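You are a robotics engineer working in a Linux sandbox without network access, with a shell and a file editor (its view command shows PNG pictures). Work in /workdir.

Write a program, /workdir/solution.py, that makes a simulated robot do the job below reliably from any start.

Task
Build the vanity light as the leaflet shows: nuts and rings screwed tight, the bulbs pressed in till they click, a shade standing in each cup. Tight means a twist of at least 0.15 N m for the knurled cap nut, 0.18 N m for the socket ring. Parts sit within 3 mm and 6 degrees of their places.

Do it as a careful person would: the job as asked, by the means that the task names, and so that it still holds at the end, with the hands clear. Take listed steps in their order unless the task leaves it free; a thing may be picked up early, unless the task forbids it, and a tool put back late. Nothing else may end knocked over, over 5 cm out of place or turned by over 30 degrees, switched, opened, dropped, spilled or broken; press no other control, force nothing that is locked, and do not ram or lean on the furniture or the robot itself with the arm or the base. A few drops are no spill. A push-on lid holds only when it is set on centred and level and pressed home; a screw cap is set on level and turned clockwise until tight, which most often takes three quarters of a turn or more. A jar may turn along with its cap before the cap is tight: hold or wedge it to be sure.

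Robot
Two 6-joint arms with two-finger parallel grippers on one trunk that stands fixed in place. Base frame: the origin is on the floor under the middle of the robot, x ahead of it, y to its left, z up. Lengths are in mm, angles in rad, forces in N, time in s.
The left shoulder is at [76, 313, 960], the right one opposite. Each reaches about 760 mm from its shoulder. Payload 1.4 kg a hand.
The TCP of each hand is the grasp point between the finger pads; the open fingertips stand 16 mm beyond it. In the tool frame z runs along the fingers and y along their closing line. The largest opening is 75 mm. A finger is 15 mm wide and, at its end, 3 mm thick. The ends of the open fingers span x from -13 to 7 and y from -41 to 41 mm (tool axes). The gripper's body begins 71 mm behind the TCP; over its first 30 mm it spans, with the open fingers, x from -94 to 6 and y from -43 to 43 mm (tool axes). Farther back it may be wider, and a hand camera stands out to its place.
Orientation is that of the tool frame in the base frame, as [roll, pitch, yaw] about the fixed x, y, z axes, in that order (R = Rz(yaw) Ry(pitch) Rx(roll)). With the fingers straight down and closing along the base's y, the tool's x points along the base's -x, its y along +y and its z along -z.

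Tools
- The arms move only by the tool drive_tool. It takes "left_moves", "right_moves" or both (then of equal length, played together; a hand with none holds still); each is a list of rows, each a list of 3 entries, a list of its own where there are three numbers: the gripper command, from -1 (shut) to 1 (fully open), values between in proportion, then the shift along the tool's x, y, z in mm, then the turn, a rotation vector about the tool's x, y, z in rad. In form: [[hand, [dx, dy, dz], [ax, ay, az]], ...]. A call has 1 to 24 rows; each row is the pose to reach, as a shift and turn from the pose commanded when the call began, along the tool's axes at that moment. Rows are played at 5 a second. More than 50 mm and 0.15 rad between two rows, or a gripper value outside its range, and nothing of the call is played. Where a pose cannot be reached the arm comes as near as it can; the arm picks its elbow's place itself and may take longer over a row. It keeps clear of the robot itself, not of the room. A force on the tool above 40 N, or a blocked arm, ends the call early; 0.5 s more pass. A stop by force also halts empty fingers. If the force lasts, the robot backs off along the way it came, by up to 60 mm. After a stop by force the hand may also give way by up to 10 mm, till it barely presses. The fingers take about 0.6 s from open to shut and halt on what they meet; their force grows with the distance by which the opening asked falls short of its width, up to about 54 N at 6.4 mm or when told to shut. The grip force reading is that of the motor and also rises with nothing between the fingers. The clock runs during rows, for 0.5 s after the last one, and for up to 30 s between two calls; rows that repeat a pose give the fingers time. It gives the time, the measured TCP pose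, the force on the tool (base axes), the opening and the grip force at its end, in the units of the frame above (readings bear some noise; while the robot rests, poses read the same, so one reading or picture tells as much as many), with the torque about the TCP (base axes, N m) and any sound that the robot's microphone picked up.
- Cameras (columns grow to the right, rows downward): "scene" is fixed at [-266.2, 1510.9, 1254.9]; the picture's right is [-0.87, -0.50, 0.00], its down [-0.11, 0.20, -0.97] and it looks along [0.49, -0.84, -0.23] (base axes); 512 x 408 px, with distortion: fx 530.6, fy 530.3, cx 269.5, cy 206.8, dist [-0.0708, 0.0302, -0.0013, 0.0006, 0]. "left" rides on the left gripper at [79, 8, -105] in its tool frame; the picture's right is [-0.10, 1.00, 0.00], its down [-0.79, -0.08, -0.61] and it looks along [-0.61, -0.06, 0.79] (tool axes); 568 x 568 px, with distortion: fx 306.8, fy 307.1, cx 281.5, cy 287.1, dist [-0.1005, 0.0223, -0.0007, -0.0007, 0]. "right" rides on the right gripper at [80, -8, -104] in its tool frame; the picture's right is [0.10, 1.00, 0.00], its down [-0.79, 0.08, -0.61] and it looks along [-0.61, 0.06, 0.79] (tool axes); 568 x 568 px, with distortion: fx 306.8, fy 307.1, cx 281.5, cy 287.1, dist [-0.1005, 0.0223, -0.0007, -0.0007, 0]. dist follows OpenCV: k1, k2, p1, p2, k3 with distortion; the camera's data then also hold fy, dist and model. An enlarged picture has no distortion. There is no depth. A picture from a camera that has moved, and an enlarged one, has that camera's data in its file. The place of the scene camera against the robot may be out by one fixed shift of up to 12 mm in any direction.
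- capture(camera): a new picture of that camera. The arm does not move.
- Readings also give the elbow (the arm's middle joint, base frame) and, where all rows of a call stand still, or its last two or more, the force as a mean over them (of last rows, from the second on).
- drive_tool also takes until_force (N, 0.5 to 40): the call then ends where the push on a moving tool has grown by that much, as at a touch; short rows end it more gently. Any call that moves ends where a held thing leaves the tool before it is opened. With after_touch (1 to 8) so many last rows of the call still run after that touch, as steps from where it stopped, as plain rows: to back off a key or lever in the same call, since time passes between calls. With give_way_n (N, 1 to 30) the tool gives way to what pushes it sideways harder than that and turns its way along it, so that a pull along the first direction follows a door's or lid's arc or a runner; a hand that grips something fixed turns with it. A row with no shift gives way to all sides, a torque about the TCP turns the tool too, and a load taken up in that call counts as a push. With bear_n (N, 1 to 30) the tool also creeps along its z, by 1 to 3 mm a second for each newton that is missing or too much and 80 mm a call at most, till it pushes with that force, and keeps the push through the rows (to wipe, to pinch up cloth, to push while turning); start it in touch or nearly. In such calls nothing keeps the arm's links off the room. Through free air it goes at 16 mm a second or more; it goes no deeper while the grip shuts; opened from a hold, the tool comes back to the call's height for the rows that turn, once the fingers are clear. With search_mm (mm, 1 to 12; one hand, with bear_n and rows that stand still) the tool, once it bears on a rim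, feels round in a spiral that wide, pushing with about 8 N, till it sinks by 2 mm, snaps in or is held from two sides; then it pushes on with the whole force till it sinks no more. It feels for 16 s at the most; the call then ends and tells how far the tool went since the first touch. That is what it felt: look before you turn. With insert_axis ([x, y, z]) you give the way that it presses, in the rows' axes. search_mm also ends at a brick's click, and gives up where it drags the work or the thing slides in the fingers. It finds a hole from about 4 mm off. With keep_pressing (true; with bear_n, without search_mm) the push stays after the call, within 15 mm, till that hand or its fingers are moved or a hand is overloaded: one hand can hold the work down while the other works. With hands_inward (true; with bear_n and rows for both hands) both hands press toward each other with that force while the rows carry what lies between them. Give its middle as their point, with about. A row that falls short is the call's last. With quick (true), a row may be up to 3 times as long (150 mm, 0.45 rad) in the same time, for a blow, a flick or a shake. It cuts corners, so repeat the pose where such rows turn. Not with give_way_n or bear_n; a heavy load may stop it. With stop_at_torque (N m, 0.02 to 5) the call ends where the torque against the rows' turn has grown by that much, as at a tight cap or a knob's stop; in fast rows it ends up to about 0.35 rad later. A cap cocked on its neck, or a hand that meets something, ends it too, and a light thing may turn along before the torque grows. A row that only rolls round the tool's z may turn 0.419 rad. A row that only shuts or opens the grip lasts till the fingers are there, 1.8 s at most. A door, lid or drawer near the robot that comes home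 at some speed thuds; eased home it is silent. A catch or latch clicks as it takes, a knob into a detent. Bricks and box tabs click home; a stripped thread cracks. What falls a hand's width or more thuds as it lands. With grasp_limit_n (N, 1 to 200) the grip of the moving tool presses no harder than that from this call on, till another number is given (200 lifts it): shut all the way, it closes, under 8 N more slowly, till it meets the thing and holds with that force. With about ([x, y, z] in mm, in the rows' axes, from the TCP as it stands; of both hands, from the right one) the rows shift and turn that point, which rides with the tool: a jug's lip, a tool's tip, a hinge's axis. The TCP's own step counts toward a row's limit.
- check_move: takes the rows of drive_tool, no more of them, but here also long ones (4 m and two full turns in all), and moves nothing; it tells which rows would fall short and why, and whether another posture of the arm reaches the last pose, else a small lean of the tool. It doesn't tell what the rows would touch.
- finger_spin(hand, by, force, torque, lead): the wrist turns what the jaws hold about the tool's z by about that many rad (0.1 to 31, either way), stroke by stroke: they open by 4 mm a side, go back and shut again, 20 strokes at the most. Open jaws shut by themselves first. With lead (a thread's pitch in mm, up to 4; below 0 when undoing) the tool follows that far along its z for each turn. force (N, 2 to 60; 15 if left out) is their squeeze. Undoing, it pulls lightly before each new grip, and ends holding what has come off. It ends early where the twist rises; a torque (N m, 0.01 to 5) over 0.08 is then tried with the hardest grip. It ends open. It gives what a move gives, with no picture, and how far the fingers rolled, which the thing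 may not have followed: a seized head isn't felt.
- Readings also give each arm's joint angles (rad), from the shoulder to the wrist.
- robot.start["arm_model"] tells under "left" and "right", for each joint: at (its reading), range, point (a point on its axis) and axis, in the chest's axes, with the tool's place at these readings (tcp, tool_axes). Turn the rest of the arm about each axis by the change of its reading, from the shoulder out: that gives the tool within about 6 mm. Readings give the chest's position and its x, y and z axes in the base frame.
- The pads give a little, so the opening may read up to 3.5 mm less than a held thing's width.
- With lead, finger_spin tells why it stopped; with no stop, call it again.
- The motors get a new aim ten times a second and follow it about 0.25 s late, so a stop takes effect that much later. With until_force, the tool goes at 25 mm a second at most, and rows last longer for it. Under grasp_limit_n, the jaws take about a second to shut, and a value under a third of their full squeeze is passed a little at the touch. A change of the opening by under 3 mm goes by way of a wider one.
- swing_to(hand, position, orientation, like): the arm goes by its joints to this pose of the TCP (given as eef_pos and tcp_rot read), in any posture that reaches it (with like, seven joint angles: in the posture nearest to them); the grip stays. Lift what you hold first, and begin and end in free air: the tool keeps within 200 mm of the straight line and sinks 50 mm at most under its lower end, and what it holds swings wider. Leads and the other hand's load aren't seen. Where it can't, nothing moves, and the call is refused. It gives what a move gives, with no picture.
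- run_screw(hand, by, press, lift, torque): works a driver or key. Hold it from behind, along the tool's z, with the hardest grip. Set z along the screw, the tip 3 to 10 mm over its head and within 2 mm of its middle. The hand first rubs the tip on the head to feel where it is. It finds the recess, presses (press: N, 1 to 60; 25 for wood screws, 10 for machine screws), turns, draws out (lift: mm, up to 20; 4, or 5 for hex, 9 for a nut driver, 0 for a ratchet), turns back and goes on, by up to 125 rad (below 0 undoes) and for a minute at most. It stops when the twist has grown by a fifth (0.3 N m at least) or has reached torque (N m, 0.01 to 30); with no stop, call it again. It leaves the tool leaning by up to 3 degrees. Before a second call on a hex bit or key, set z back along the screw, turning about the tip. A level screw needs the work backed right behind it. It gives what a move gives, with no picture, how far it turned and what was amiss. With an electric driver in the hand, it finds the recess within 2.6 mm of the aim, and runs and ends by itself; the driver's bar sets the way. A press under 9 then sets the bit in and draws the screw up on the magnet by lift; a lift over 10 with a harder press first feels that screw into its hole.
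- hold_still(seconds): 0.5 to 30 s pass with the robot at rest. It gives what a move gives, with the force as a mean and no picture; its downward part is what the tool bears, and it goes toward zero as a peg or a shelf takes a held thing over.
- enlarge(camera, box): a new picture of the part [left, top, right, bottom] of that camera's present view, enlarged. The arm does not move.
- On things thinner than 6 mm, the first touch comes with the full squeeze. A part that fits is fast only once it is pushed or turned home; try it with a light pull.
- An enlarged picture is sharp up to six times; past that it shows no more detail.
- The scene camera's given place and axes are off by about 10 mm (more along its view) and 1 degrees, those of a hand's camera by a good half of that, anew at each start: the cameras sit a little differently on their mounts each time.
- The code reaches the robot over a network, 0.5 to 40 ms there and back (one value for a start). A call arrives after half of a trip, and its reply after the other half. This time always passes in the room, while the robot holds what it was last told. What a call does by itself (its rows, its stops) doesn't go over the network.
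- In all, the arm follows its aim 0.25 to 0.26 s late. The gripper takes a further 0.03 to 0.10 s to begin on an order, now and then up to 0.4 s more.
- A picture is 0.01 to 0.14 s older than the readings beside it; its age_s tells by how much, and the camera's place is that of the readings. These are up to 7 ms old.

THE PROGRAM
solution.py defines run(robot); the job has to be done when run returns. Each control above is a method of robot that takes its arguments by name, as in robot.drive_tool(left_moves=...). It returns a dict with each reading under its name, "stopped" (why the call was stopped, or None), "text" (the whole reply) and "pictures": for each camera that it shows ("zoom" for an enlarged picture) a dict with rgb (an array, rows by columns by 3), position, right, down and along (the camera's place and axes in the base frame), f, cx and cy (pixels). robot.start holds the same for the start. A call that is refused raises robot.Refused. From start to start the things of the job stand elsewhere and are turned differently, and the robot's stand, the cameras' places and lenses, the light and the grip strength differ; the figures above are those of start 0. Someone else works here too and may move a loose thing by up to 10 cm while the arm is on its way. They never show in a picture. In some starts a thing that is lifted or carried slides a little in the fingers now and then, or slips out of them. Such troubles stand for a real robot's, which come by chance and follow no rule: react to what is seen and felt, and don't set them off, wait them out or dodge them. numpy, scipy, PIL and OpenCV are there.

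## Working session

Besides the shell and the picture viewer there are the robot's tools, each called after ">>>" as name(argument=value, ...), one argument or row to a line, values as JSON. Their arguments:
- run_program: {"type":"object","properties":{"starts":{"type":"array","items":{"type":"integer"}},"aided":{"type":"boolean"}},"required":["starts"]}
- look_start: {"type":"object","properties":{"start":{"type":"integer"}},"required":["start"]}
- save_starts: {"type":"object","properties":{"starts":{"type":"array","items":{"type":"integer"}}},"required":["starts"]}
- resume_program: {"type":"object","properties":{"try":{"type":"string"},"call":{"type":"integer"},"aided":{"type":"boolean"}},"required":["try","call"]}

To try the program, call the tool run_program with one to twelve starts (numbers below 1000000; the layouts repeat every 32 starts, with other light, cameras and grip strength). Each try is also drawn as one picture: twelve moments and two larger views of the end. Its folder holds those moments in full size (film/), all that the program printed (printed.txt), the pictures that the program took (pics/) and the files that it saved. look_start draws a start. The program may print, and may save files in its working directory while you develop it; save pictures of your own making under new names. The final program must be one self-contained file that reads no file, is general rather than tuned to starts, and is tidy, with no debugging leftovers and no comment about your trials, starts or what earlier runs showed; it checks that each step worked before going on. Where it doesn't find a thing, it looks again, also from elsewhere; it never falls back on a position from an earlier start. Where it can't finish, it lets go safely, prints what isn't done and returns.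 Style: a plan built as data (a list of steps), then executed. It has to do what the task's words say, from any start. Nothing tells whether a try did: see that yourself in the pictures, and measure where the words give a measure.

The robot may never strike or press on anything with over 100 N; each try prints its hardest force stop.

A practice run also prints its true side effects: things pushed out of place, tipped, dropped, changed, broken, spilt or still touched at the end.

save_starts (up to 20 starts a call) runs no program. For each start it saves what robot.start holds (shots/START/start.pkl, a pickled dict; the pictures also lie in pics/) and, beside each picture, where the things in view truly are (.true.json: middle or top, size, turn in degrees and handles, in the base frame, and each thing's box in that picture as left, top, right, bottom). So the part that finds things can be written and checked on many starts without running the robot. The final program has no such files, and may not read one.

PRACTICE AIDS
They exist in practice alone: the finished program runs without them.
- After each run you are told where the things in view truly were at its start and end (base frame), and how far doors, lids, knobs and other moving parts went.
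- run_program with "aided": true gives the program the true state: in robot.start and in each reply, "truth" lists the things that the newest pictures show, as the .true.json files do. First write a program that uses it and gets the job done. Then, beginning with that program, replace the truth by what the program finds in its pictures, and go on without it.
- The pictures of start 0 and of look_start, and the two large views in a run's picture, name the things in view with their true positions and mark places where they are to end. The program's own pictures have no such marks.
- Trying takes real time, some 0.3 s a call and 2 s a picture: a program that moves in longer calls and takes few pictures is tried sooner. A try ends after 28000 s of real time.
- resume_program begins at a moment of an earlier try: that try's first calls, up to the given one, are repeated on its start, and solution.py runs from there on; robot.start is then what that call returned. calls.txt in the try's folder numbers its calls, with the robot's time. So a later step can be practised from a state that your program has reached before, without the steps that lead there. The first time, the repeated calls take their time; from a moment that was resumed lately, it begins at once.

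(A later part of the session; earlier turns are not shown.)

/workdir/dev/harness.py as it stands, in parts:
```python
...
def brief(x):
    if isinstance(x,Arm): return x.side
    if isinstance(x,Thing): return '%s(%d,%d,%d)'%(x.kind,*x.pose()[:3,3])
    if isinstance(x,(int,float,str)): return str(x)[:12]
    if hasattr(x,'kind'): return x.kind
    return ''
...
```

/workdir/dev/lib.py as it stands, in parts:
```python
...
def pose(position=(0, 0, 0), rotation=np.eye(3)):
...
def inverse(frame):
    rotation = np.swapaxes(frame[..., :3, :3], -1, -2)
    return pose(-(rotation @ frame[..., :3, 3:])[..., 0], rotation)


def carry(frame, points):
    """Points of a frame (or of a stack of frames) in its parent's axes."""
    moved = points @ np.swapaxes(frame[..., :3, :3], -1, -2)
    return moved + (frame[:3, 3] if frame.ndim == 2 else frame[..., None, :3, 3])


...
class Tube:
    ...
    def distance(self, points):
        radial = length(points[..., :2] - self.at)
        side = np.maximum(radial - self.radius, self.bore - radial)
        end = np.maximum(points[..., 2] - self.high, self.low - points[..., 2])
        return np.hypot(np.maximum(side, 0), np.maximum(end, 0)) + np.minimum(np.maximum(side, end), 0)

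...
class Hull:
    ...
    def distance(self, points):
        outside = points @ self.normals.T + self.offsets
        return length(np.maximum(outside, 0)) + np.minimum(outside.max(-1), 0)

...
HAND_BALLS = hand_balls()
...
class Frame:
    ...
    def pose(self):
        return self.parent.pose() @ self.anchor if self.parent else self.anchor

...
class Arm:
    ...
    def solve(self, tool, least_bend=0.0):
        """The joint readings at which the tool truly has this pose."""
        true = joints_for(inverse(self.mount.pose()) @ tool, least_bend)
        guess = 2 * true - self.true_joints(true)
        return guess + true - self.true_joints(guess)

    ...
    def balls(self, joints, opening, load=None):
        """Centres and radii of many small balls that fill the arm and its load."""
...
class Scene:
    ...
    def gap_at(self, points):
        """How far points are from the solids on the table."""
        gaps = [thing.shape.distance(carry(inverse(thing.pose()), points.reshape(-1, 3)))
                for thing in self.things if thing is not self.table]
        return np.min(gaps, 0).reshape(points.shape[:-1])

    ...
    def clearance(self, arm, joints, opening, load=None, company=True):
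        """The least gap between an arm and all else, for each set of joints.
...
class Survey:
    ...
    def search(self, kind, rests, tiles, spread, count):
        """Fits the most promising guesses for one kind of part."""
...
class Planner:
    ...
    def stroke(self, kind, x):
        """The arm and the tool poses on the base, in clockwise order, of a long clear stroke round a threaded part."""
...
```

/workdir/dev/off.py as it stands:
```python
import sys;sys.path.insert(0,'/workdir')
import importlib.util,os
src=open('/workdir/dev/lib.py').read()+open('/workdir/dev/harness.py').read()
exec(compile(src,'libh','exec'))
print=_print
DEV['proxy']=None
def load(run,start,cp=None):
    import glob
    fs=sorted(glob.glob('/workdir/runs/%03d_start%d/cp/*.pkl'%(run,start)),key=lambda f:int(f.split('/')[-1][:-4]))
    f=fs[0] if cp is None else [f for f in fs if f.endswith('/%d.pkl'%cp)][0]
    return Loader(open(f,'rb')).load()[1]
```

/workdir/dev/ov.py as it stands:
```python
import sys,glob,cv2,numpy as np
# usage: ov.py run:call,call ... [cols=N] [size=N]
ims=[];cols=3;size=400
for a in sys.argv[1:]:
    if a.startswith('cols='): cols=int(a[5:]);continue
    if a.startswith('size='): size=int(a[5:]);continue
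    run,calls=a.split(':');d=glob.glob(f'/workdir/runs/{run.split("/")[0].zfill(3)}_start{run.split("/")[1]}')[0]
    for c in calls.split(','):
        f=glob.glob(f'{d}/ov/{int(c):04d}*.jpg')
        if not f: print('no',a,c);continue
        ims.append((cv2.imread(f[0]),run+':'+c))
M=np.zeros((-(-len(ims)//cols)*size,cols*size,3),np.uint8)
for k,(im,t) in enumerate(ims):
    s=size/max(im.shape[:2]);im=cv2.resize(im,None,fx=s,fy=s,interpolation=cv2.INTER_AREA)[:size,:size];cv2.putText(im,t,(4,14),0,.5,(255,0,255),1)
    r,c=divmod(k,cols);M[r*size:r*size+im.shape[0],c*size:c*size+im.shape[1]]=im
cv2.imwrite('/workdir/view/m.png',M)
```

View /workdir/view/m.png

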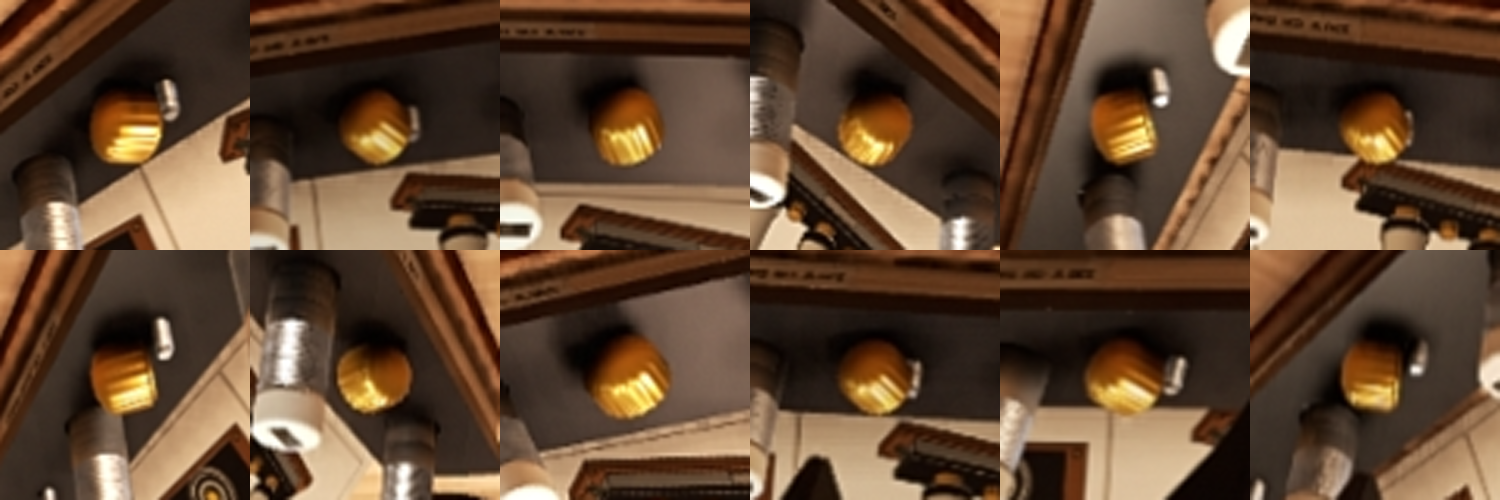

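```bash
cd /workdir/dev; cat src/c_vision.py; sed -n 139,255p src/b_shapes.py
```

```text
# --------------------------------------------------------------------------
# Pictures: fitting a known shape to the edges in one view
# --------------------------------------------------------------------------

Outline = namedtuple('Outline', 'points pixels normals motion')
Sighting = namedtuple('Sighting', 'pose information gradient quality count')


class View:
    """A picture of an arm's camera."""

    def __init__(self, picture, arm):
        self.arm = arm
        self.rgb = np.asarray(picture['rgb'], np.uint8)
        self.size = np.array(self.rgb.shape[1::-1])
        self.focal = np.array([picture['f'], picture.get('fy', picture['f'])])
        self.centre = np.array([picture['cx'], picture['cy']])
        self.distortion = np.array(picture.get('dist', np.zeros(5)), float)
        self.fields = {}

    def project(self, points):
        """Pixels of points given in the camera's axes."""
        depth = np.maximum(points[..., 2], 1)
        x, y = points[..., 0] / depth, points[..., 1] / depth
        k1, k2, p1, p2, _ = self.distortion
        square = np.minimum(x * x + y * y, 3)
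        gain = 1 + square * (k1 + k2 * square)
        bent = [x * gain + 2 * p1 * x * y + p2 * (square + 2 * x * x),
                y * gain + 2 * p2 * x * y + p1 * (square + 2 * y * y)]
        return np.stack(bent, -1) * self.focal + self.centre

    def contains(self, points, margin=5):
        pixels = self.project(points)
        return (points[..., 2] > 25) & ((pixels > margin) & (pixels < self.size - 1 - margin)).all(-1)

    def indices(self, pixels):
        column, row = np.moveaxis(np.clip(pixels + 0.5, 0, self.size - 1).astype(int), -1, 0)
        return row, column

    def yellow(self, points):
        """How much more green than blue the picture has at these points."""
        colours = np.log(self.rgb[self.indices(self.project(points))] + 10.0)
        return colours[..., 1] - colours[..., 2]

    def field(self, blur):
        """Edge direction at each pixel as a double angle; clear edges have length 127."""
        level = max(0, round(2 * np.log2(blur)))
        if level not in self.fields:
            blur = 2 ** (level / 2)
            image = cv2.GaussianBlur(self.rgb.astype(np.float32), (0, 0), blur) * np.float32(blur / 8)
            across, down = cv2.Sobel(image, -1, 1, 0), cv2.Sobel(image, -1, 0, 1)
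            xx, xy, yy = (np.einsum('ijk,ijk->ij', a, b) for a, b in ((across, across), (across, down), (down, down)))
            self.fields[level] = (np.dstack([xx - yy, 2 * xy]) * (127 / (xx + yy + 50))[..., None]).astype(np.int8)
        return self.fields[level]

    def agreement(self, pixels, normals, blur):
        """From -1 to 1: how well the picture's edges run across these normals."""
        found = self.field(blur)[self.indices(pixels)]
        x, y = normals[..., 0], normals[..., 1]
        return (found[..., 0] * (x * x - y * y) + found[..., 1] * (2 * x * y)) / 127

    def nearest_edges(self, outline, reach):
        """Offset along each normal to the likeliest edge, and that edge's contrast."""
        steps = np.arange(-reach - 2.5, reach + 2.51, 0.5)
        normals = outline.normals[:, None]
        probes = outline.pixels[:, None] + steps[:, None] * normals
        profile = np.mean([cv2.remap(self.rgb, np.float32(probes + side * normals[..., ::-1] * [-1, 1]), None,
                                     cv2.INTER_LINEAR, borderMode=cv2.BORDER_REPLICATE)
                           for side in (-1.5, -0.5, 0.5, 1.5)], 0)
        profile = cv2.GaussianBlur(profile, (7, 1), 1.4)[:, 3:-3]
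        slope = length(profile[:, 2:] - profile[:, :-2])
        middle, steps = slope[:, 1:-1], steps[5:-5]
        peaks = (middle >= slope[:, :-2]) & (middle > slope[:, 2:])
        merit = peaks * middle / (middle + 15) * np.exp(-0.5 * (steps / (0.6 * reach)) ** 2)
        rows, best = np.arange(len(merit)), merit.argmax(1)
        before, peak, after = (slope[rows, best + i] for i in range(3))
        offsets = steps[best] + 0.25 * (before - after) / np.minimum(before - 2 * peak + after, -1e-6)
        found = merit[rows, best] > 0
        return np.where(found, offsets, 0), peak * found

    def outline(self, shape, seen, blockers):
        """The visible edges of a shape whose pose in the camera's axes is `seen`.

        `motion` tells how far each edge moves along its normal for a twist of the shape.
        """
        eye = inverse(seen)[:3, 3]
        points, tangents = shape.edges(eye)
        shown = self.contains(carry(seen, points))
        points, tangents = points[shown], tangents[shown]
        shown = ~shape.hides(points, eye)
        for other, from_camera in blockers:
            shown &= ~other.hides(carry(from_camera @ seen, points), from_camera[:3, 3])
        points, tangents = points[shown], tangents[shown]
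        pixels = self.project(carry(seen, points))
        slopes = np.stack([self.project(carry(seen, points + 0.01 * axis)) - pixels for axis in np.eye(3)], -1) / 0.01
        normals = unit(np.einsum('nij,nj->ni', slopes, tangents))[:, ::-1] * [-1, 1]
        shift = np.einsum('ni,nij->nj', normals, slopes)
        return Outline(points, pixels, normals, np.c_[shift, np.cross(points, shift)])


FEWEST_EDGES = 16


def search_coarsely(view, shape, seen, spread, blockers, budget):
    """Tries ever finer grids of poses within three times the spread's columns."""
    while True:
        outline = view.outline(shape, seen, blockers)
        if len(outline.points) < FEWEST_EDGES:
            return seen
        spread = spread @ np.linalg.svd(outline.motion @ spread, full_matrices=False)[2].T
        sizes = np.percentile(np.abs(outline.motion @ spread), 92, axis=0) + 1e-9
        if sizes.max() < 1:
            return seen
        step = 2.0
        while np.prod(2 * np.round(3 * sizes / step) + 1) > budget:
            step *= 1.15
        counts = np.round(3 * sizes / step)
        grid = np.stack(np.meshgrid(*[np.arange(-n, n + 1) for n in counts]), -1).reshape(-1, 6) * step / sizes
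        grid = grid[length(grid) < 3.6]
        few = slice(None, None, len(outline.points) // 130 + 1)
        trials = seen @ twisted(grid @ spread.T)
        merit = np.concatenate([
            view.agreement(view.project(carry(some, outline.points[few])), outline.normals[few], step / 2).mean(1)
            for some in np.array_split(trials, len(trials) // 1000 + 1)])
        seen = trials[np.argmax(merit - 0.006 * length(grid) ** 2)]
        spread = spread * np.minimum(0.7, 0.33 * step / sizes)


def track(view, shape, expected, covariance, blockers, budget=5000):
    """The pose near the expected one that fits the picture best; None if too little shows."""
    covariance = covariance + 1e-10 * np.eye(6)
    seen = search_coarsely(view, shape, expected, np.linalg.cholesky(covariance), blockers, budget)
    for reach in (4, 3, 3, 2, 2):
        outline = view.outline(shape, seen, blockers)
        count = len(outline.points)
        if count < FEWEST_EDGES:
            return None
        offsets, contrast = view.nearest_edges(outline, reach)
        noise = 0.3 + 0.06 * np.median(length(outline.motion[:, :3]))
        trust = contrast / (contrast + 12) / noise ** 2 / np.sqrt(count)
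        pull = twist_of(inverse(seen) @ expected)
        step = np.zeros(6)
        for _ in range(4):
            weights = trust / (1 + ((offsets - outline.motion @ step) / (noise + reach / 8)) ** 2)
            information = outline.motion.T @ (outline.motion * weights[:, None])
            gradient = outline.motion.T @ (weights * offsets)
            step = np.linalg.solve(np.eye(6) + covariance @ information, covariance @ gradient + pull)
        seen = seen @ twisted(step)
    missed = offsets - outline.motion @ step
    on_edge = view.agreement(outline.pixels + offsets[:, None] * outline.normals, outline.normals, 1)
    quality = np.mean(on_edge * (np.abs(missed) < 0.5 + 2 * noise) * (contrast > 0))
    return Sighting(seen, information, gradient - information @ step, quality, count)
SOCKETS, STUDS = (-110.0, 0.0, 110.0), (-55.0, 55.0)
PAN_TOP, STUD_TOP, SOCKET_TOP = 29.1, 49.5, 91.4
BAR_THICKNESS, SLEEVE_HEIGHT, CUP_FLOOR, TONGUE = 8.8, 19.7, 3.8, 12.3


def base_shape():
    base = Shape().box(182, 34, 0, 11.4, (36, 10, 2)).box(159.7, 24.45, 11.4, PAN_TOP, (36, 8, 3))
    for x in SOCKETS:
        base.solid(Tube(10.45, PAN_TOP, SOCKET_TOP, at=(x, 0)))
        base.wall(10.4, PAN_TOP, 57, x, 8).wall(10.45, 81, SOCKET_TOP, x, 6)
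        base.circle(10.45, SOCKET_TOP, x).circle(10.45, 81, x, 20)
        for side in (-1, 1):
            base.line((x - 6.2, side * 2.7, SOCKET_TOP), (x + 6.2, side * 2.7, SOCKET_TOP), 4)
            base.line((x + side * 6.2, -2.7, SOCKET_TOP), (x + side * 6.2, 2.7, SOCKET_TOP), 2)
    for x in STUDS:
        base.solid(Tube(2.85, PAN_TOP, STUD_TOP, at=(x, 0))).wall(2.85, PAN_TOP, STUD_TOP, x, 8)
    return base


def bar_shape():
    bar = Shape().box(165, 28, 0, BAR_THICKNESS, (36, 10, 2))
    for x in SOCKETS:
        bar.circle(11.2, BAR_THICKNESS, x)
    for x in STUDS:
        bar.circle(3.8, BAR_THICKNESS, x, 10)
    return bar


def bulb_shape():
    bulb = Shape().box(6.35, 2.3, 0.15, TONGUE, (6, 3, 7)).solid(Tube(7.8, TONGUE, 45.9))
    bulb.circle(7.93, TONGUE, count=20).circle(7.7, 21, count=20).wall(7.93, TONGUE, 21, count=4)
    return bulb.wall(7.64, 21, 45.9).dome(7.64, 45.9, 7.4)


def table_shape():
    """The table top; its origin is the middle of the near edge."""
    table = Shape().solid(Hull(corners_of((0, -340, -45), (900, 340, 0))))
    return table.line((0, -330, 0), (0, 330, 0), 120).line((0, 340, 0), (500, 340, 0), 30).line(
        (0, -340, 0), (500, -340, 0), 30)


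def leaflet_shape(side):
    """One half of the leaflet on its stand; its origin is the lower corner."""
    profile = [(0, 0), (150, 280), (450, 280), (450, 0)]
    half = Shape().solid(Hull([(x, y, z) for x, z in profile for y in (0, -side * 240)]))
    return half.line((0, 0, 0), (107, 0, 200), 40).line((0, 0, 1), (0, -side * 80, 1), 24)


def fingers_shape():
    """The outline of the open fingers as their own camera sees it, in tool axes."""
    fingers = Shape()
    corners = np.array([(-36.2, 0, -26), (-16, 0, 4.6), (-5.5, 0, 16), (7, 0, 16), (7, 2.3, 16), (7, 7.1, -10.6), (7, 13.3, -26)])
    for side in (-1, 1):
        outline = (corners + 37.5 * LEFT) * [1, side, 1]
        for start, end, count in zip(outline, outline[1:], (14, 6, 4, 1, 16, 8)):
            fingers.line(start, end, count)
    return fingers.solid(Tube(1, -80, -79))


SHAPES = {
    'fingers': fingers_shape(),
    'base': base_shape(),
    'table': table_shape(),
    'left leaflet': leaflet_shape(1),
    'right leaflet': leaflet_shape(-1),
    'rack': Shape().box(78, 14.9, 0, 12.8, (24, 8, 3)),
    'bar': bar_shape(),
    'nut': Shape().circle(9.9, 0).circle(11.15, 1.5).wall(11.3, 1.5, 14.1).solid(Tube(11.3, 1.5, 14.1)).dome(10.7, 14.1, 5.2),
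    'sleeve': Shape().tube(14.9, 11.26, SLEEVE_HEIGHT),
    'cup': Shape().tube(28.45, 26.3, 15.85).circle(11.3, CUP_FLOOR).solid(Tube(28, 0, CUP_FLOOR, 11.3)),
    'ring': Shape().tube(16.15, 10.83, 25.6),
    'bulb': bulb_shape(),
    'shade': Shape().tube(24.54, 20.8, 84.6),
}
FOOT_RADIUS = {'nut': 11.4, 'sleeve': 14.9, 'cup': 28.5, 'ring': 16.2, 'bulb': 7.9, 'shade': 24.6}
TWO_WAY = ('sleeve', 'ring', 'shade')  # these look the same upside down
BOUNDS = {kind: shape.bounds() for kind, shape in SHAPES.items()}

# A finger in tool axes, level by level: z, x of its back edge, thickness.
FINGER = np.array([(16, -5, 3), (11, -10, 3.6), (5, -15, 4.8), (-2, -22, 6.6), (-10, -29, 9), (-19, -37, 12),
                   (-29, -45, 16), (-40, -59, 21), (-52, -88, 25), (-64, -95, 25)], float)
FINGER_FRONT = 7.0
PINCH = np.array([-1.0, 0.0, 8.0])  # where the axis of a held part crosses the pads
FULL_OPENING = 75.0


def hand_balls():
    """Balls that fill a hand: x, y, z, radius, and the side of the finger they move with."""
    balls = []
    for z, back, thickness in FINGER:
        along = np.linspace(back, FINGER_FRONT, int((FINGER_FRONT - back) / 14) + 3)
        for side in (-1, 1):
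            balls += [(x, side * thickness, z, 0, side) for x in along]
            balls += [(x, 0, z, 0, side) for x in (back, FINGER_FRONT)]
    balls += [(x, y, -83, 15, 0) for x in np.linspace(-82, -6, 5) for y in np.linspace(-31, 31, 4)]
    balls += [(-44, 0, z, 35, 0) for z in (-110, -140, -170)]
    balls += [(x, 0, -112, 7, 0) for x in (0, 15, 30, 45, 60)]
    return np.array(balls + [(81, 0, -108, 20, 0)], float)


HAND_BALLS = hand_balls()
SPARE_ROOM = np.clip(-HAND_BALLS[:, 2] / 25, 0, 3)  # the hand is known best at its fingertips


def hand_shape(opening):
    """The solids of a hand that can block a camera's view."""
    hand = Shape().solid(Hull(corners_of((-97, -46, -100), (9, 46, -62)))).solid(Tube(36, -240, -90, at=(-44, 0)))
    for side in (-1, 1):
        hand.solid(Hull([(x, side * (opening / 2 + y), z + 1.5) for z, back, thickness in FINGER[[0, 7, 9]]
                         for x in (back - 2, FINGER_FRONT + 2) for y in (0.5, thickness + 2)]))
    return hand


# Balls along the forearm and wrist: their shares of the six joints' points, and the radius.
LINK_BALLS = np.array([(0, 0, 1 - share, share, 0, 0, 42) for share in np.linspace(0, 1, 6)]
                      + [(0, 0, 0, 0.5, 0.5, 0, 45), (0, 0, 0, 0, 1, 0, 45)])
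BULKY_HAND = np.array([(-44, 0, -135, 55), (-75, 0, -65, 80), (-20, 0, -60, 75), (-5, 0, -5, 60), (75, 0, -105, 40)])
```

```bash
cd /workdir/dev; W=230 ./tr 32 12 'stopped' 16 1; W=200 ./tr 32 12 'without getting' 75 1 | grep -v ">> back" | awk 'NR<26 || NR%6==0'
```

```text
 133 265.5 mv l 5 at [470 164 764] asked [-2 97 26 -153 -4 -2] err [0 3 3 3 -0 -3] [-2.2 1.1 -2.2] lag [-5 18 10 -18 -11 -8] F [0.0 0.1 2.8] w 39.00
 134 265.5 see l zoom nut0.63
 136 270.4 mv l 3 at [471 163 760] asked [0 13 0 0 0 0] err [0 -1 0 -2 -0 0] [0.4 -0.2 0.5] lag [-0 22 -3 2 0 -0] F [-1.2 0.7 2.6] w 39.00
 136 270.4 >> grasp [-1.13 0.53 -0.58 0.39 0.44 -0.06] 
 137 271.5 grip l (0 35) 21.80 33.70
 138 273.2 mv l 4 at [472 164 801] asked [2 -113 -27 141 -1 -1] err [2 2 -8 10 0 -2] [0.9 0.7 0.5] lag [3 -30 -12 3 -11 -9] F [-0.7 0.2 -2.7] w 21.80
 139 273.2 see l zoom bas0.45 nut0.59
 140 275.4 mv l 6 at [534 25 828] asked [-228 303 -658 336 134 180] err [-1 4 -4 0 -19 -12] [-1 -3.1 -0.9] lag [5 16 -16 13 8 1] F [-6.7 3.1 -0.1] w 21.80
 141 275.4 see l wide bas0.67
 142 275.4 see l zoom bas0.58 nut0.67
 142 275.4 enter left 
 143 278.5 mv l 10 at [528 33 812] asked [-8 -97 333 -432 50 6] err [1 7 -2 11 -1 3] [-1.9 1.9 -4.8] lag [-6 -36 14 -29 12 8] F [6.2 -2.0 -1.9] w 21.80
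 144 278.5 see l zoom bas0.61 nut0.63
 146 287.1 TEXT drive_tool stopped in row 23 (left hand): the force on the tool passed its limit at 40 N (the readings are from after the stop); the commanded pose is now the measured one stops so far: 1 the hardest at 40 N | stop
 147 287.8 TEXT swing_to None stops so far: 1 the hardest at 40 N
 148 288.5 TEXT swing_to None stops so far: 1 the hardest at 40 N
 148 288.5 PRINT put on the nut at -55 mm: the left arm was stopped: stopped in row 23 (left hand): the force on the tool passed its limit at 40 N (the readings are from after the stop); the commanded pose is now the measured one
 643 1561.1 TEXT drive_tool None stops so far: 1 the hardest at 40 N
 643 1561.1 >> turned 61.44 -0.05 29.40 0.00 -6.00 [11.16 -2.06 12.36] 
 644 1566.4 TEXT drive_tool None stops so far: 1 the hardest at 40 N
 645 1570.8 TEXT drive_tool None stops so far: 1 the hardest at 40 N
 645 1570.8 >> turned 63.36 0.00 29.50 0.00 -6.00 [9.19 -2.32 10.95] 
 646 1575.9 TEXT drive_tool None stops so far: 1 the hardest at 40 N
 647 1580.2 TEXT drive_tool None stops so far: 1 the hardest at 40 N
 647 1580.2 >> turned 65.28 0.01 29.50 0.00 -6.00 [12.25 -1.63 12.45] 
 648 1585.3 TEXT drive_tool None stops so far: 1 the hardest at 40 N
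 649 1589.6 TEXT drive_tool None stops so far: 1 the hardest at 40 N
 649 1589.6 >> turned 67.20 -0.03 29.90 0.00 -6.00 [7.67 -2.64 10.46] 
 650 1594.8 TEXT drive_tool None stops so far: 1 the hardest at 40 N
 651 1599.1 TEXT drive_tool None stops so far: 1 the hardest at 40 N
 651 1599.1 >> turned 69.12 -0.01 29.80 0.20 -6.00 [8.15 -2.16 11.34] 
 652 1604.2 TEXT drive_tool None stops so far: 1 the hardest at 40 N
 653 1608.5 TEXT drive_tool None stops so far: 1 the hardest at 40 N
 653 1608.5 >> turned 71.04 -0.04 29.70 0.10 -6.00 [10.99 -1.86 12.07] 
 654 1613.6 TEXT drive_tool None stops so far: 1 the hardest at 40 N
 655 1618.0 TEXT drive_tool None stops so far: 1 the hardest at 40 N
 655 1618.0 >> turned 72.96 0.03 29.90 0.20 -6.00 [11.66 -1.98 11.6 ] 
 656 1623.1 TEXT drive_tool None stops so far: 1 the hardest at 40 N
 657 1627.4 TEXT drive_tool None stops so far: 1 the hardest at 40 N
 657 1627.4 >> turned 74.88 -0.03 29.60 0.00 -6.00 [9.19 -1.94 11.7 ] 
 658 1632.5 TEXT drive_tool None stops so far: 1 the hardest at 40 N
 659 1636.8 TEXT drive_tool None stops so far: 1 the hardest at 40 N
 662 1651.2 TEXT drive_tool None stops so far: 1 the hardest at 40 N
 666 1669.9 TEXT drive_tool None stops so far: 1 the hardest at 40 N
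 670 1688.6 TEXT drive_tool None stops so far: 1 the hardest at 40 N
 674 1707.2 TEXT drive_tool None stops so far: 1 the hardest at 40 N
 678 1726.1 TEXT drive_tool None stops so far: 1 the hardest at 40 N
```

```bash
cd /workdir/dev; grep -an "STEP 13" -A44 ../runs/032_start12/log.txt | grep -av TEXT | sed 's/\[ */[/g; s/  */ /g; s/\. / /g; s/\.\]/]/g; s/, / /g' | cut -c1-200; grep -a "PRINT" ../runs/032_start12/log.txt | cut -c1-150
```

```text
1055: 573 1242.8 STEP 13 screw tight the ring at +0 mm
1056- 573 1242.8 CHECKPOINT step 13 cpu 126
1058- 574 1247.9 mv l 19 at [297 449 1025] asked [1161 -603 -65 1476 -166 -597] err [3 -21 4 4 -4 -6] [-2.8 -1.3 4.3] lag [1 -6 -23 11 -7 -5] F [0.1 -1.0 -2.6] w 48.50
1060- 575 1252.2 mv r 17 at [541 -34 877] asked [903 852 -533 -557 555 397] err [0 -1 -2 -6 -1 1] [1.8 0.8 1.6] lag [4 22 -17 -9 12 10] F [-7.2 -1.7 0.5] w 41.80
1061- 575 1252.2 check_seat right ring(539,-28,807) 0.0 62.6 68.5
1062- 576 1252.2 see r wide bas0.55
1063- 577 1252.2 see r zoom bas0.55 rin0.77
1064- 577 1252.2 >> seat [0.09 -0.41 4.78] TRUE [0 0] foot 67 tilt 0 yaw -126 BEL [-0.3 -0 ] 67.4
1066- 578 1254.4 mv r 5 at [539 -34 848] asked [1 25 76 -91 3 -2] err [1 -5 5 -9 -3 -3] [1 0.7 1.8] lag [3 26 8 -6 14 -8] F [0.0 0.0 2.3] w 41.80
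1068- 579 1258.3 mv r 16 at [536 -23 850] asked [280 48 -94 109 -1304 -1928] err [-1 -11 7 -18 9 7] [2.1 2.7 4.4] lag [5 32 -26 33 -20 -18] F [-5.8 -5.6 -0.3] w 41.80
1069- 579 1258.3 >> stroke right 1.92 0.07 [-0.68 0.02 -0.73] 
1071- 580 1263.0 >> back [10.34 1.3 14.66] 
1073- 581 1267.3 >> turned 1.92 0.03 28.70 0.10 -6.00 [-3.34 -3.97 13.57] 
1075- 582 1272.5 >> back [8.07 2.39 14.04] 
1077- 583 1276.8 >> turned 3.84 -0.01 29.60 0.00 -6.00 [-3.63 -4.18 13.47] 
1079- 584 1281.9 >> back [9.84 4.91 14.08] 
1081- 585 1286.2 >> turned 5.76 -0.03 29.20 0.00 -6.00 [-3.46 -4.42 13.46] 
1083- 586 1291.3 >> back [9.52 4.07 14.25] 
1085- 587 1295.9 >> turned 7.68 -0.01 29.00 0.00 -6.00 [0.6 -7.46 13.9 ] 
1087- 588 1301.0 >> back [9.68 3.41 14.04] 
1089- 589 1305.3 >> turned 9.60 0.04 28.60 0.10 -6.00 [-3.44 -3.9 13.46] 
1091- 590 1310.4 >> back [10.31 3.56 14.21] 
1093- 591 1314.8 >> turned 11.52 -0.03 29.50 0.10 -6.00 [0.96 -7.75 13.69] 
1095- 592 1319.9 >> back [8.49 2.56 13.91] 
1097- 593 1324.2 >> turned 13.44 0.03 29.20 0.10 -6.00 [-3.31 -4.43 13.49] 
1099- 594 1329.3 >> back [8.77 4.02 13.61] 
  62  142.7 PRINT put on the bar at +0 mm: the bar is not where it should be
 148  288.5 PRINT put on the nut at -55 mm: the left arm was stopped: stopped in row 23 (left hand): the force on the tool passed its limit at 40 N (t
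 679 1730.4 PRINT screw tight the ring at +0 mm: the ring turns without getting tight
1015 2484.2 PRINT put on the shade at +0 mm: the shade does not sit in its place
1144 2754.8 PRINT END True 2754.80 cpu 452
```

```bash
cd /workdir/dev; W=330 ./lg 32 12 579 582; W=200 ./lg 32 12 679 735 "TEXT|see (l|r) wide bas|mv " | cut -c1-170| tail -22; ls ../runs/032_start12/film; cat > p8.py <<'E'
exec(open('/workdir/dev/off.py').read())
w=load(32,12,573);s=w.scene
print([brief(t) for t in s.things])
arm,tools=w.planner.stroke('ring',0.)
T=s.base.pose()@tools;J=arm.solve(T);print(arm.side);print(J[::4].round(2));print(s.clearance(arm,J,42.3,company=False).round(1))
print(arm.errors*1e3)
E
python3 p8.py
```

```text
 579 1258.3 TEXT drive_tool None stops so far: 1 the hardest at 40 N
 579 1258.3 mv r 16 at [536 -23 850] asked [280 48 -94 109 -1304 -1928] err [-1 -11 7 -18 9 7] [2.1 2.7 4.4] lag [5 32 -26 33 -20 -18] F [-5.8 -5.6 -0.3] w 41.80
 579 1258.3 >> stroke right 1.92 0.07 [-0.68 0.02 -0.73] 
 580 1263.0 TEXT drive_tool None stops so far: 1 the hardest at 40 N
 580 1263.0 >> back [10.34 1.3 14.66] 
 581 1267.3 TEXT drive_tool None stops so far: 1 the hardest at 40 N
 581 1267.3 >> turned 1.92 0.03 28.70 0.10 -6.00 [-3.34 -3.97 13.57] 
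 582 1272.5 TEXT drive_tool None stops so far: 1 the hardest at 40 N
 582 1272.5 >> back [8.07 2.39 14.04] 
 679 1730.4 >> turned 96.00 0.02 29.30 0.10 -6.00 [9.32 -1.94 11.69] 
 679 1730.4 PRINT screw tight the ring at +0 mm: the ring turns without getting tight
 679 1730.4 withdraw right
 681 1736.3 withdraw left
 681 1736.3 take_stock 
 718 1794.5 >> missing [] 
 718 1794.5 scene ['base(539,-28,740)' 'bar(538,-28,769)' 'cup(538,81,798)' 'cup(538,-28,798)' 'cup(538,-139,798)' 'sleeve(538,81,778)' 'sleeve(538,-138,778)' 'ring(538,-
 720 1804.7 check_seat left ring(538,-28,807) 0.0 62.6 68.5
 722 1804.7 see l zoom bas0.59 rin0.72
 722 1804.7 >> seat [0.44 -0.37 3.92] TRUE [-134 143] foot 0 tilt 0 yaw -117 BEL [-0.2 -0.4] 66.5
 724 1810.5 >> stroke left 1.76 0.09 [-0.75 0.01 -0.66] 
 725 1815.0 >> back [0.57 -2.8 2.65] 
 726 1818.9 >> turned 1.76 0.03 32.00 27.70 -1.85 [0.4 -0.75 1.72] 
 727 1823.8 >> back [0.25 -1.77 -0.03] 
 728 1828.0 >> turned 3.52 0.01 31.80 28.30 -1.83 [0.23 -0.58 -0.55] 
 729 1832.9 >> back [1.05 -1.68 -0.92] 
 730 1836.8 >> turned 5.28 0.02 31.60 19.50 -1.18 [0.67 -1.42 -1.3 ] 
 731 1841.7 >> back [0 -2.45 1.81] 
 732 1845.8 >> turned 7.04 0.00 31.20 22.20 -2.45 [0.34 -0.05 1.2 ] 
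 733 1850.8 >> back [0.44 -2.59 -0.94] 
 734 1854.9 >> turned 8.80 -0.01 31.50 22.90 -1.79 [0.5 -0.5 -1.48] 
 735 1859.8 >> back [-0.41 -1.67 -0.28] 
00_0s.png
01_54s.png
02_169s.png
03_273s.png
04_432s.png
05_676s.png
06_934s.png
07_1215s.png
08_1500s.png
09_1846s.png
10_2275s.png
11_2755s.png
['base(539,-28,740)', 'bar(538,-28,769)', 'shade(375,-287,740)', 'shade(448,-162,739)', 'shade(509,-296,740)', 'cup(538,81,798)', 'cup(539,-28,798)', 'cup(538,-138,798)', 'sleeve(539,81,778)', 'ring(405,114,739)', 'sleeve(538,-138,778)', 'ring(694,-294,740)', 'ring(539,-28,807)', 'sleeve(539,-28,778)', 'nut(539,-83,779)', 'bulb(435,-241,740)', 'bulb(499,-198,740)', 'bulb(403,47,739)', 'nut(539,26,778)', 'table(259,-28,739)', 'left leaflet(608,172,741)', 'right leaflet(604,-228,741)', 'rack(449,-28,740)']
right
[[ 0.37  0.93 -0.44 -0.91  0.67  0.98]
 [ 0.4   0.8  -0.17 -1.25  0.49  0.62]
 [ 0.45  0.74 -0.03 -1.42  0.25  0.31]
 [ 0.51  0.72  0.01 -1.47 -0.    0.03]
 [ 0.57  0.75 -0.05 -1.39 -0.25 -0.26]
 [ 0.62  0.82 -0.21 -1.18 -0.48 -0.58]
 [ 0.65  0.97 -0.53 -0.81 -0.64 -0.95]]
[ 4.7  4.7  4.7  4.7  4.7  4.7  4.7  4.7  4.8  4.8  4.8  4.8  4.8  4.9  4.9  4.9  4.9  5.   5.   5.   4.9  4.9  4.9  4.9  4.8]
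[[  9.31  -7.24   5.61  -8.95 -21.8  -60.47]
 [  0.     1.29  -0.28  10.11   7.13  -0.19]
 [  0.     0.     0.    -0.     0.    -0.  ]]
```

View /workdir/runs/032_start12/film/08_1500s.png

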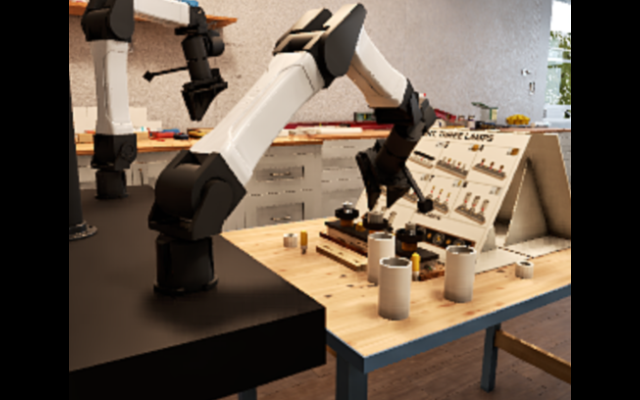

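```bash
cd /workdir/dev; cat x12.py; python3 ov.py 32/12:576,577 size=560 cols=2
```

```text
ATTEMPTS=1
def _d(r,m,arm,*a,**k): say('   drv',arm.side[0],'q',(arm.joints*1e3).round(0),'lag',((arm.aim-arm.joints)*1e3).round(0),'F',arm.reply[arm.side+'_contact_force'],'T',arm.reply[arm.side+'_wrist_torque'],'g',gravity_torques(arm.joints),arm.pose()[:3,3],arm.opening)
def _peek(r,m,arm,*a,**k):
    arm.picture();say('   peek',truly(DEV['w']))
wrap(Arm,'drive',_d);wrap(Arm,'drag',_peek);wrap(Arm,'wriggle',_peek);wrap(Arm,'steady',_peek)
@guarded
def run(robot):
    w,_=begin(robot,'/workdir/runs/032_start7/cp/40.pkl');DEV['w']=w
    steps(w,[1])
```

View /workdir/view/m.png

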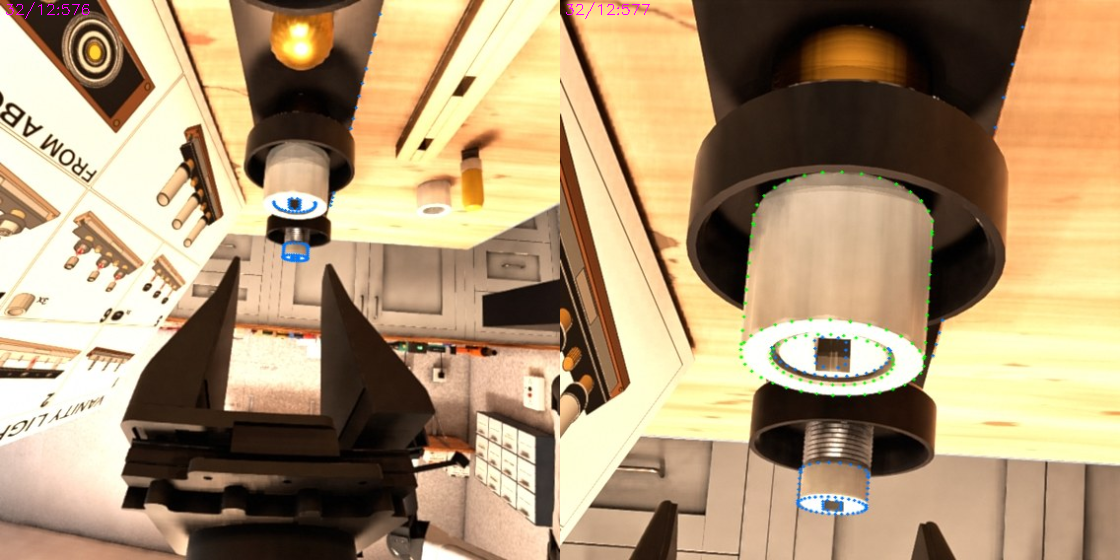

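```bash
cd /workdir/dev; cat >> p8.py <<'E'
def nearest(arm,j,opening):
    c,r=arm.balls(j[None],opening);c=c[0];out=[]
    for t in s.things:
        g=t.shape.distance(carry(inverse(t.pose()),c))-r;i=g.argmin()
        if g[i]<25: out.append('%s %.1f ball%s'%(brief(t),g[i],HAND_BALLS[i-8][:4].round(0) if i>=8 else i))
    return out
for k in (0,1,2,4,8): print(k,T[k][:3,2].round(2),nearest(arm,J[k],42.3))
print(arm.camera.anchor[:3,3])
E
python3 p8.py | tail -6; grep -a ">> stroke" -A4 ../runs/032_start*/log.txt ../runs/029_start*/log.txt | grep -aE "stroke|back" | sed 's/.*runs.//; s/.log.txt//; s/\[ */[/g; s/  */ /g' | awk '/stroke/{printf "\n%s %s %s %s %s |", $1,$6,$7,$9,$11} /back/{printf " %s %s %s", $6,$7,$8}' | cut -c1-110
```

```text
0 [ 0.09  0.68 -0.73] ['base(539,-28,740) 10.7 ball[  7.   0.  16.   0.]', 'cup(539,-28,798) 4.8 ball[ 7. -3. 16.  0.]', 'cup(538,-138,798) 22.7 ball[  81.    0. -108.   20.]', 'ring(539,-28,807) 4.7 ball[  7.   0.  16.   0.]', 'sleeve(539,-28,778) 21.8 ball[  7.   0.  16.   0.]']
1 [ 0.14  0.67 -0.73] ['base(539,-28,740) 10.7 ball[  7.   0.  16.   0.]', 'cup(539,-28,798) 4.8 ball[ 7. -3. 16.  0.]', 'cup(538,-138,798) 23.6 ball[  81.    0. -108.   20.]', 'ring(539,-28,807) 4.7 ball[  7.   0.  16.   0.]', 'sleeve(539,-28,778) 21.8 ball[  7.   0.  16.   0.]']
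2 [ 0.2   0.65 -0.73] ['base(539,-28,740) 10.7 ball[  7.   0.  16.   0.]', 'shade(448,-162,739) 21.2 ball[  81.    0. -108.   20.]', 'cup(539,-28,798) 4.8 ball[ 7. -3. 16.  0.]', 'ring(539,-28,807) 4.7 ball[  7.   0.  16.   0.]', 'sleeve(539,-28,778) 21.8 ball[  7.   0.  16.   0.]']
4 [ 0.3   0.61 -0.73] ['base(539,-28,740) 10.7 ball[  7.   0.  16.   0.]', 'shade(448,-162,739) 12.8 ball[  81.    0. -108.   20.]', 'cup(539,-28,798) 4.8 ball[ 7. -3. 16.  0.]', 'ring(539,-28,807) 4.7 ball[  7.   0.  16.   0.]', 'sleeve(539,-28,778) 21.8 ball[  7.   0.  16.   0.]']
8 [ 0.47  0.49 -0.73] ['base(539,-28,740) 10.7 ball[  7.   0.  16.   0.]', 'shade(448,-162,739) 13.5 ball[  81.    0. -108.   20.]', 'cup(539,-28,798) 4.8 ball[ 7. -3. 16.  0.]', 'ring(539,-28,807) 4.8 ball[  7.   0.  16.   0.]', 'sleeve(539,-28,778) 21.8 ball[  7.   0.  16.   0.]']
[  86.8   -11.07 -106.14]

032_start1: left 1.92 [-0.24 -0.97] | [1.13 0.19 0.38] [1.47 -0.79 -0.31]
032_start1: left 1.92 [-0.34 -0.94] | [1.69 0.38 1.12] [1.57 0.9 0.5
032_start1: left 1.92 [-0.34 -0.94] | [1.28 -0.23 1.27] [1.41 0.31 -1.07]
032_start1: left 1.92 [-0.34 -0.94] | [1.89 -0.02 -0.32] [1.47 -0.12 -1.11]
032_start1: right 1.92 [-0.43 -0.9 | [0.03 1.32 1.36] [-1. -0.25 -1.15]
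032_start11: right 1.92 [-0.24 -0.97] | [0.93 0.25 -0.11] [0.32 0.25 2.02]
032_start12: left 1.44 [-0.35 -0.94] | [0.87 0.71 2.03]
032_start12: right 1.92 [-0.34 -0.94] | [0.88 -0.58 2.27]
032_start12: right 1.92 [-0.68 -0.73] | [10.34 1.3 14.66]
032_start12: left 1.76 [-0.75 -0.66] | [0.57 -2.8 2.65]
032_start12: left 1.92 [-0.61 -0.79] | [-0.49 -0.41 -1.38]
032_start12: right 1.92 [-0.43 -0.9 | [0.12 -0.86 1.43]
032_start2: right 1.44 [-0.35 -0.94] | [1.01 1.23 3.35] [0.23 0.16 -0.25]
032_start2: right 1.92 [-0.34 -0.94] | [0.42 0.21 2.29] [-0.17 0.79 0.33]
032_start2: right 1.92 [-0.75 -0.66] | [2.99 0.3 -0.34] [3.46 0.04 2.15]
032_start2: left 1.92 [-0.82 -0.58] | [3.26 -2.34 2.34] [2.59 -0.52 -0.09]
032_start2: left 1.92 [-0.81 -0.58] | [1.28 -0.71 1.09] [0.39 0.35 -1.29]
032_start2: left 1.92 [-0.91 -0.41] | [1.18 -1.01 1.26] [0.92 -0.01 0.28]
032_start2: right 1.92 [-0.34 -0.94] | [0.07 -0.3 0.76] [0.32 -0.39 0.29]
032_start4: right 1.76 [-0.43 -0.9 | [0.04 1.19 2.15] [0.52 1.19 1.1
032_start4: right 1.92 [-0.34 -0.94] | [0.75 -0.69 0.26] [0.36 -0.1 0.77]
032_start4: right 1.92 [-0.75 -0.66] | [1.32 1.35 0.63] [3.27 0.33 0.2
032_start4: left 1.92 [-0.82 -0.58] | [4.43 -0.92 1.32] [3.3 -1.08 1.67]
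032_start4: right 1.92 [-0.34 -0.94] | [0.58 -0.2 0.56] [1.53 0.38 1.22]
032_start5: left 1.44 [-0.35 -0.94] | [1.03 -0.79 1.91] [1. -0.81 1.56]
032_start5: right 1.92 [-0.34 -0.94] | [1.21 1.4 1.04] [1.9 0.86 1.28]
032_start5: right 1.92 [-0.75 -0.66] | [2.4 2.18 2.96] [1.56 1.5 -1.
032_start5: left 1.92 [-0.61 -0.79] | [0.07 -1.12 0.97] [0.4 -2.21 -0.32]
032_start5: right 1.92 [-0.43 -0.9 | [1.38 0.34 1.52] [1.26 -0.02 0.66]
032_start7: right 0.96 [-0.75 -0.66] | [-0.39 0.43 1.77]
032_start7: right 1.92 [-0.35 -0.94] | [1.3 0.47 1.96]
032_start7: right 1.92 [-0.75 -0.66] | [3.44 -0.17 3.6
032_start7: left 1.92 [-0.91 -0.41] | [1.75 -1.03 1.49]
032_start7:1019 1.76 0.08 0.01  | -1.72 1.51] 
032_start7:1077 1.92 0.12 0.01  | -2.27 1.07] 
029_start0: left 0.96 [-0.74 -0.67] | [-1.2 -0.43 -2.27] [1.93 -1.71 1.78]
029_start0: right 0.96 [-0.75 -0.66] | [-2.22 -0.88 -3.77] [0.17 0.58 2.71]
029_start0: left 1.76 [-0.75 -0.66] | [1.8 -1.79 3.6 [1.99 -2.13 -0.25]
029_start0: left 1.92 [-0.81 -0.58] | [1.82 0.08 1.98] [0.63 -0.67 0.17]
029_start0: left 1.92 [-0.81 -0.58] | [0.01 0.22 0.49] [0.28 0.26 0.11]
029_start0: right 1.76 [-0.68 -0.73] | [9.49 2.03 14.13] [7.63 1.99 13.3
029_start10: right 1.28 [-0.34 -0.94] | [-0.87 1.45 0.9 [-0.06 2.19 1.18]
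029_start10: right 1.92 [-0.25 -0.97] | [1.28 -0.62 0.5 [0.84 0.21 0.78]
029_start10: right 1.92 [-0.75 -0.66] | [2.76 3.75 1.38] [1.98 2.96 -0.11]
029_start10: left 1.92 [-0.82 -0.58] | [4.26 -0.71 3.15] [1.2 -0.48 -1.26]
029_start10: left 1.92 [-0.81 -0.58] | [0.71 -2.04 0.44] [0.89 -2.34 0.14]
029_start10: left 1.92 [-0.81 -0.58] | [2.11 -2.72 0.6 [2.14 -2.46 0.88]
029_start10: left 1.92 [-0.81 -0.58] | [1.53 -1.71 -0.9 [1.63 -2.75 0.68]
029_start13: right 0.96 [-0.81 -0.58] | [-1.53 0.25 1.34] [-1.64 -0.25 -1.89]
029_start13: right 1.60 [-0.44 -0.9 | [0.56 1.34 -0.28] [0.58 -0.08 2.4
029_start13: right 1.92 [-0.75 -0.66] | [3.54 2.6 2.3 [2.78 1.91 2.27]
029_start13: left 1.92 [-0.91 -0.41] | [3.74 -2.39 4.33] [1.56 -1.2 -3.52]
029_start13: right 1.92 [-0.68 -0.73] | [10.8 1.47 14.28] [9.6 1.48 13.75]
029_start14: left 0.80 [-0.74 -0.67] | [1.48 -1.53 1.31] [-0.08 -1.49 -4.36]
029_start14: right 0.64 [-0.69 -0.73] | [-0.64 1.24 0.71] [1. 1.34 2.42]
029_start3: left 0.96 [-0.74 -0.67] | [0.95 -0.04 0.21] [1.1 -0.16 0.95]
029_start3: right 0.96 [-0.75 -0.66] | [0.04 -0.42 2.18] [0.58 -0.89 0.17]
029_start3: left 1.60 [-0.75 -0.66] | [2.07 -1.74 2.26] [1.65 -1.41 2.56]
029_start3: left 1.92 [-0.81 -0.59] | [0.96 -0.32 1.35] [0.5 0.58 -1.52]
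029_start3: right 1.92 [-0.75 -0.66] | [2.82 1.43 2.52] [2.88 0.28 -0.83]
029_start6: left 1.76 [-0.34 -0.94] | [0.14 0.28 1.79] [1.4 -0.27 0.39]
029_start6: right 1.60 [-0.44 -0.9 | [0.55 0.96 2.83] [1.42 0.5 -0.89]
029_start6: left 1.76 [-0.75 -0.66] | [1.18 -3.35 1.18] [1.72 -2.93 1.17]
029_start6: left 1.92 [-0.75 -0.66] | [2.01 -2.62 1.88] [0.88 -1.7 -3.92]
029_start6: left 1.92 [-0.52 -0.85] | [0.66 -0.64 1.03] [1.13 -0.28 0.06]
029_start6: right 1.92 [-0.75 -0.66] | [2.31 2.86 2.28] [2.49 2.18 -0.03]
029_start8: left 1.44 [-0.35 -0.94] | [1.84 0.24 1.26] [0.19 0.77 -1.35]
029_start8: right 1.92 [-0.35 -0.94] | [0.89 2.14 -0.23] [0.75 1.41 0.24]
029_start8: right 1.92 [-0.75 -0.66] | [3.12 2.03 0.35] [2.75 2.1 1.53]
029_start8: left 1.92 [-0.68 -0.73] | [8.59 -5.55 14.36] [1.02 -0.46 -4.9
029_start8: right 1.92 [-0.34 -0.94] | [1.46 1.09 1.11] [-0.11 1. 0.6
029_start9: left 0.80 [-0.6 -0.8] | [1.89 -1.11 2.31] [1.65 -1.01 2.2
029_start9: right 1.76 [-0.44 -0.9 | [0.56 0.5 1. [-0.25 0.34 1.1
```

```bash
cd /workdir/dev; cat > p8.py <<'E'
exec(open('/workdir/dev/off.py').read())
import re
for run,start in ((32,12),(29,0),(29,13),(29,8),(29,6),(32,5),(32,2)):
  log=open('/workdir/runs/%03d_start%d/log.txt'%(run,start)).read()
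  for m in re.finditer(r'(\d+) +[\d.]+ STEP \d+ screw tight the ring at ([+-]\d+)',log):
    w=load(run,start,int(m.group(1)));s=w.scene
    for a in s.arms: a.mishaps=np.zeros((0,6))
    arm,tools=w.planner.stroke('ring',float(m.group(2)))
    back=re.search(r'>> back (.*)',log[m.end():]).group(1)
    T=s.base.pose()@tools;J=arm.solve(T)
    c,r=arm.balls(J,42.3);cam=slice(-6,None)
    g=s.gap_at(c[:,cam])-r[cam]
    body=s.gap_at(c[:,-29:-6])-r[-29:-6]
    print(run,start,m.group(2),arm.side[0],'tilt %.2f head %.0f..%.0f'%(np.arccos(-T[0][2,2]),*[np.degrees(np.arctan2(T[k][1,2],T[k][0,2])) for k in (0,-1)]),'cam',g[0].round(0),'min',g.min().round(0),'body',body[0].min().round(0),back)
E
python3 p8.py
```

```text
32 12 +0 r tilt 0.75 head 83..-28 cam [ 78.  67.  56.  46.  37.  13.] min 12.0 body 62.0 [ 10.34   1.3   14.66] 
32 12 -110 l tilt 0.65 head 28..-83 cam [  98.   98.  100.  103.   93.   64.] min 59.0 body 63.0 [-0.49 -0.41 -1.38] 
32 12 +110 r tilt 0.45 head 73..-37 cam [ 100.  100.  101.   93.   82.   52.] min 52.0 body 65.0 [ 0.12 -0.86  1.43] 
29 0 +0 l tilt 0.85 head 18..-83 cam [ 97.  97.  86.  74.  63.  33.] min 5.0 body 61.0 [ 1.8  -1.79  3.6 ] 
29 0 -110 l tilt 0.95 head 27..-83 cam [ 96.  96.  90.  84.  81.  58.] min 58.0 body 60.0 [ 1.82  0.08  1.98] 
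29 0 +110 r tilt 0.75 head 73..-28 cam [ 87.  76.  64.  54.  44.  16.] min 12.0 body 62.0 [  9.49   2.03  14.13] 
29 13 +0 r tilt 0.85 head 74..-36 cam [ 71.  60.  49.  40.  34.  13.] min 13.0 body 52.0 [ 3.54  2.6   2.3 ] 
29 13 -110 l tilt 1.15 head 28..-82 cam [ 93.  90.  88.  74.  62.  30.] min 30.0 body 53.0 [ 3.74 -2.39  4.33] 
29 13 +110 r tilt 0.75 head 74..-36 cam [ 91.  79.  67.  56.  46.  18.] min 12.0 body 62.0 [ 10.8    1.47  14.28] 
29 8 +0 r tilt 0.85 head 83..-27 cam [ 68.  56.  45.  34.  26.   5.] min 5.0 body 53.0 [ 3.12  2.03  0.35] 
29 8 -110 l tilt 0.75 head 28..-82 cam [  97.   97.   98.  102.  103.   85.] min 85.0 body 62.0 [ 8.59 -5.55 14.36] 
29 8 +110 r tilt 0.35 head 74..-37 cam [ 101.  100.  102.  105.  110.   90.] min 89.0 body 66.0 [ 1.46  1.09  1.11] 
29 6 +0 l tilt 0.85 head 19..-82 cam [  97.   97.   99.  100.  103.   74.] min 5.0 body 61.0 [ 1.18 -3.35  1.18] 
29 6 -110 l tilt 0.55 head 28..-82 cam [ 100.   99.  101.  104.  109.   98.] min 74.0 body 64.0 [ 0.66 -0.64  1.03] 
29 6 +110 r tilt 0.85 head 83..-27 cam [ 92.  78.  65.  52.  39.  10.] min 7.0 body 60.0 [ 2.31  2.86  2.28] 
32 5 +0 r tilt 0.85 head 83..-27 cam [ 68.  56.  45.  34.  26.   5.] min 5.0 body 53.0 [ 2.4   2.18  2.96] 
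32 5 -110 l tilt 0.65 head 28..-82 cam [  98.   98.  100.  103.  107.   93.] min 93.0 body 63.0 [ 0.07 -1.12  0.97] 
32 5 +110 r tilt 0.45 head 74..-36 cam [ 101.  100.   97.   87.   78.   51.] min 51.0 body 65.0 [ 1.38  0.34  1.52] 
32 2 +0 r tilt 0.85 head 73..-37 cam [ 71.  60.  49.  40.  34.  13.] min 13.0 body 52.0 [ 2.99  0.3  -0.34] 
32 2 -110 l tilt 0.95 head 27..-83 cam [ 96.  96.  90.  86.  83.  58.] min 58.0 body 60.0 [ 3.26 -2.34  2.34] 
32 2 +110 r tilt 0.35 head 64..-46 cam [ 102.  101.  102.  105.  108.   82.] min 66.0 body 66.0 [ 0.07 -0.3   0.76] 
```

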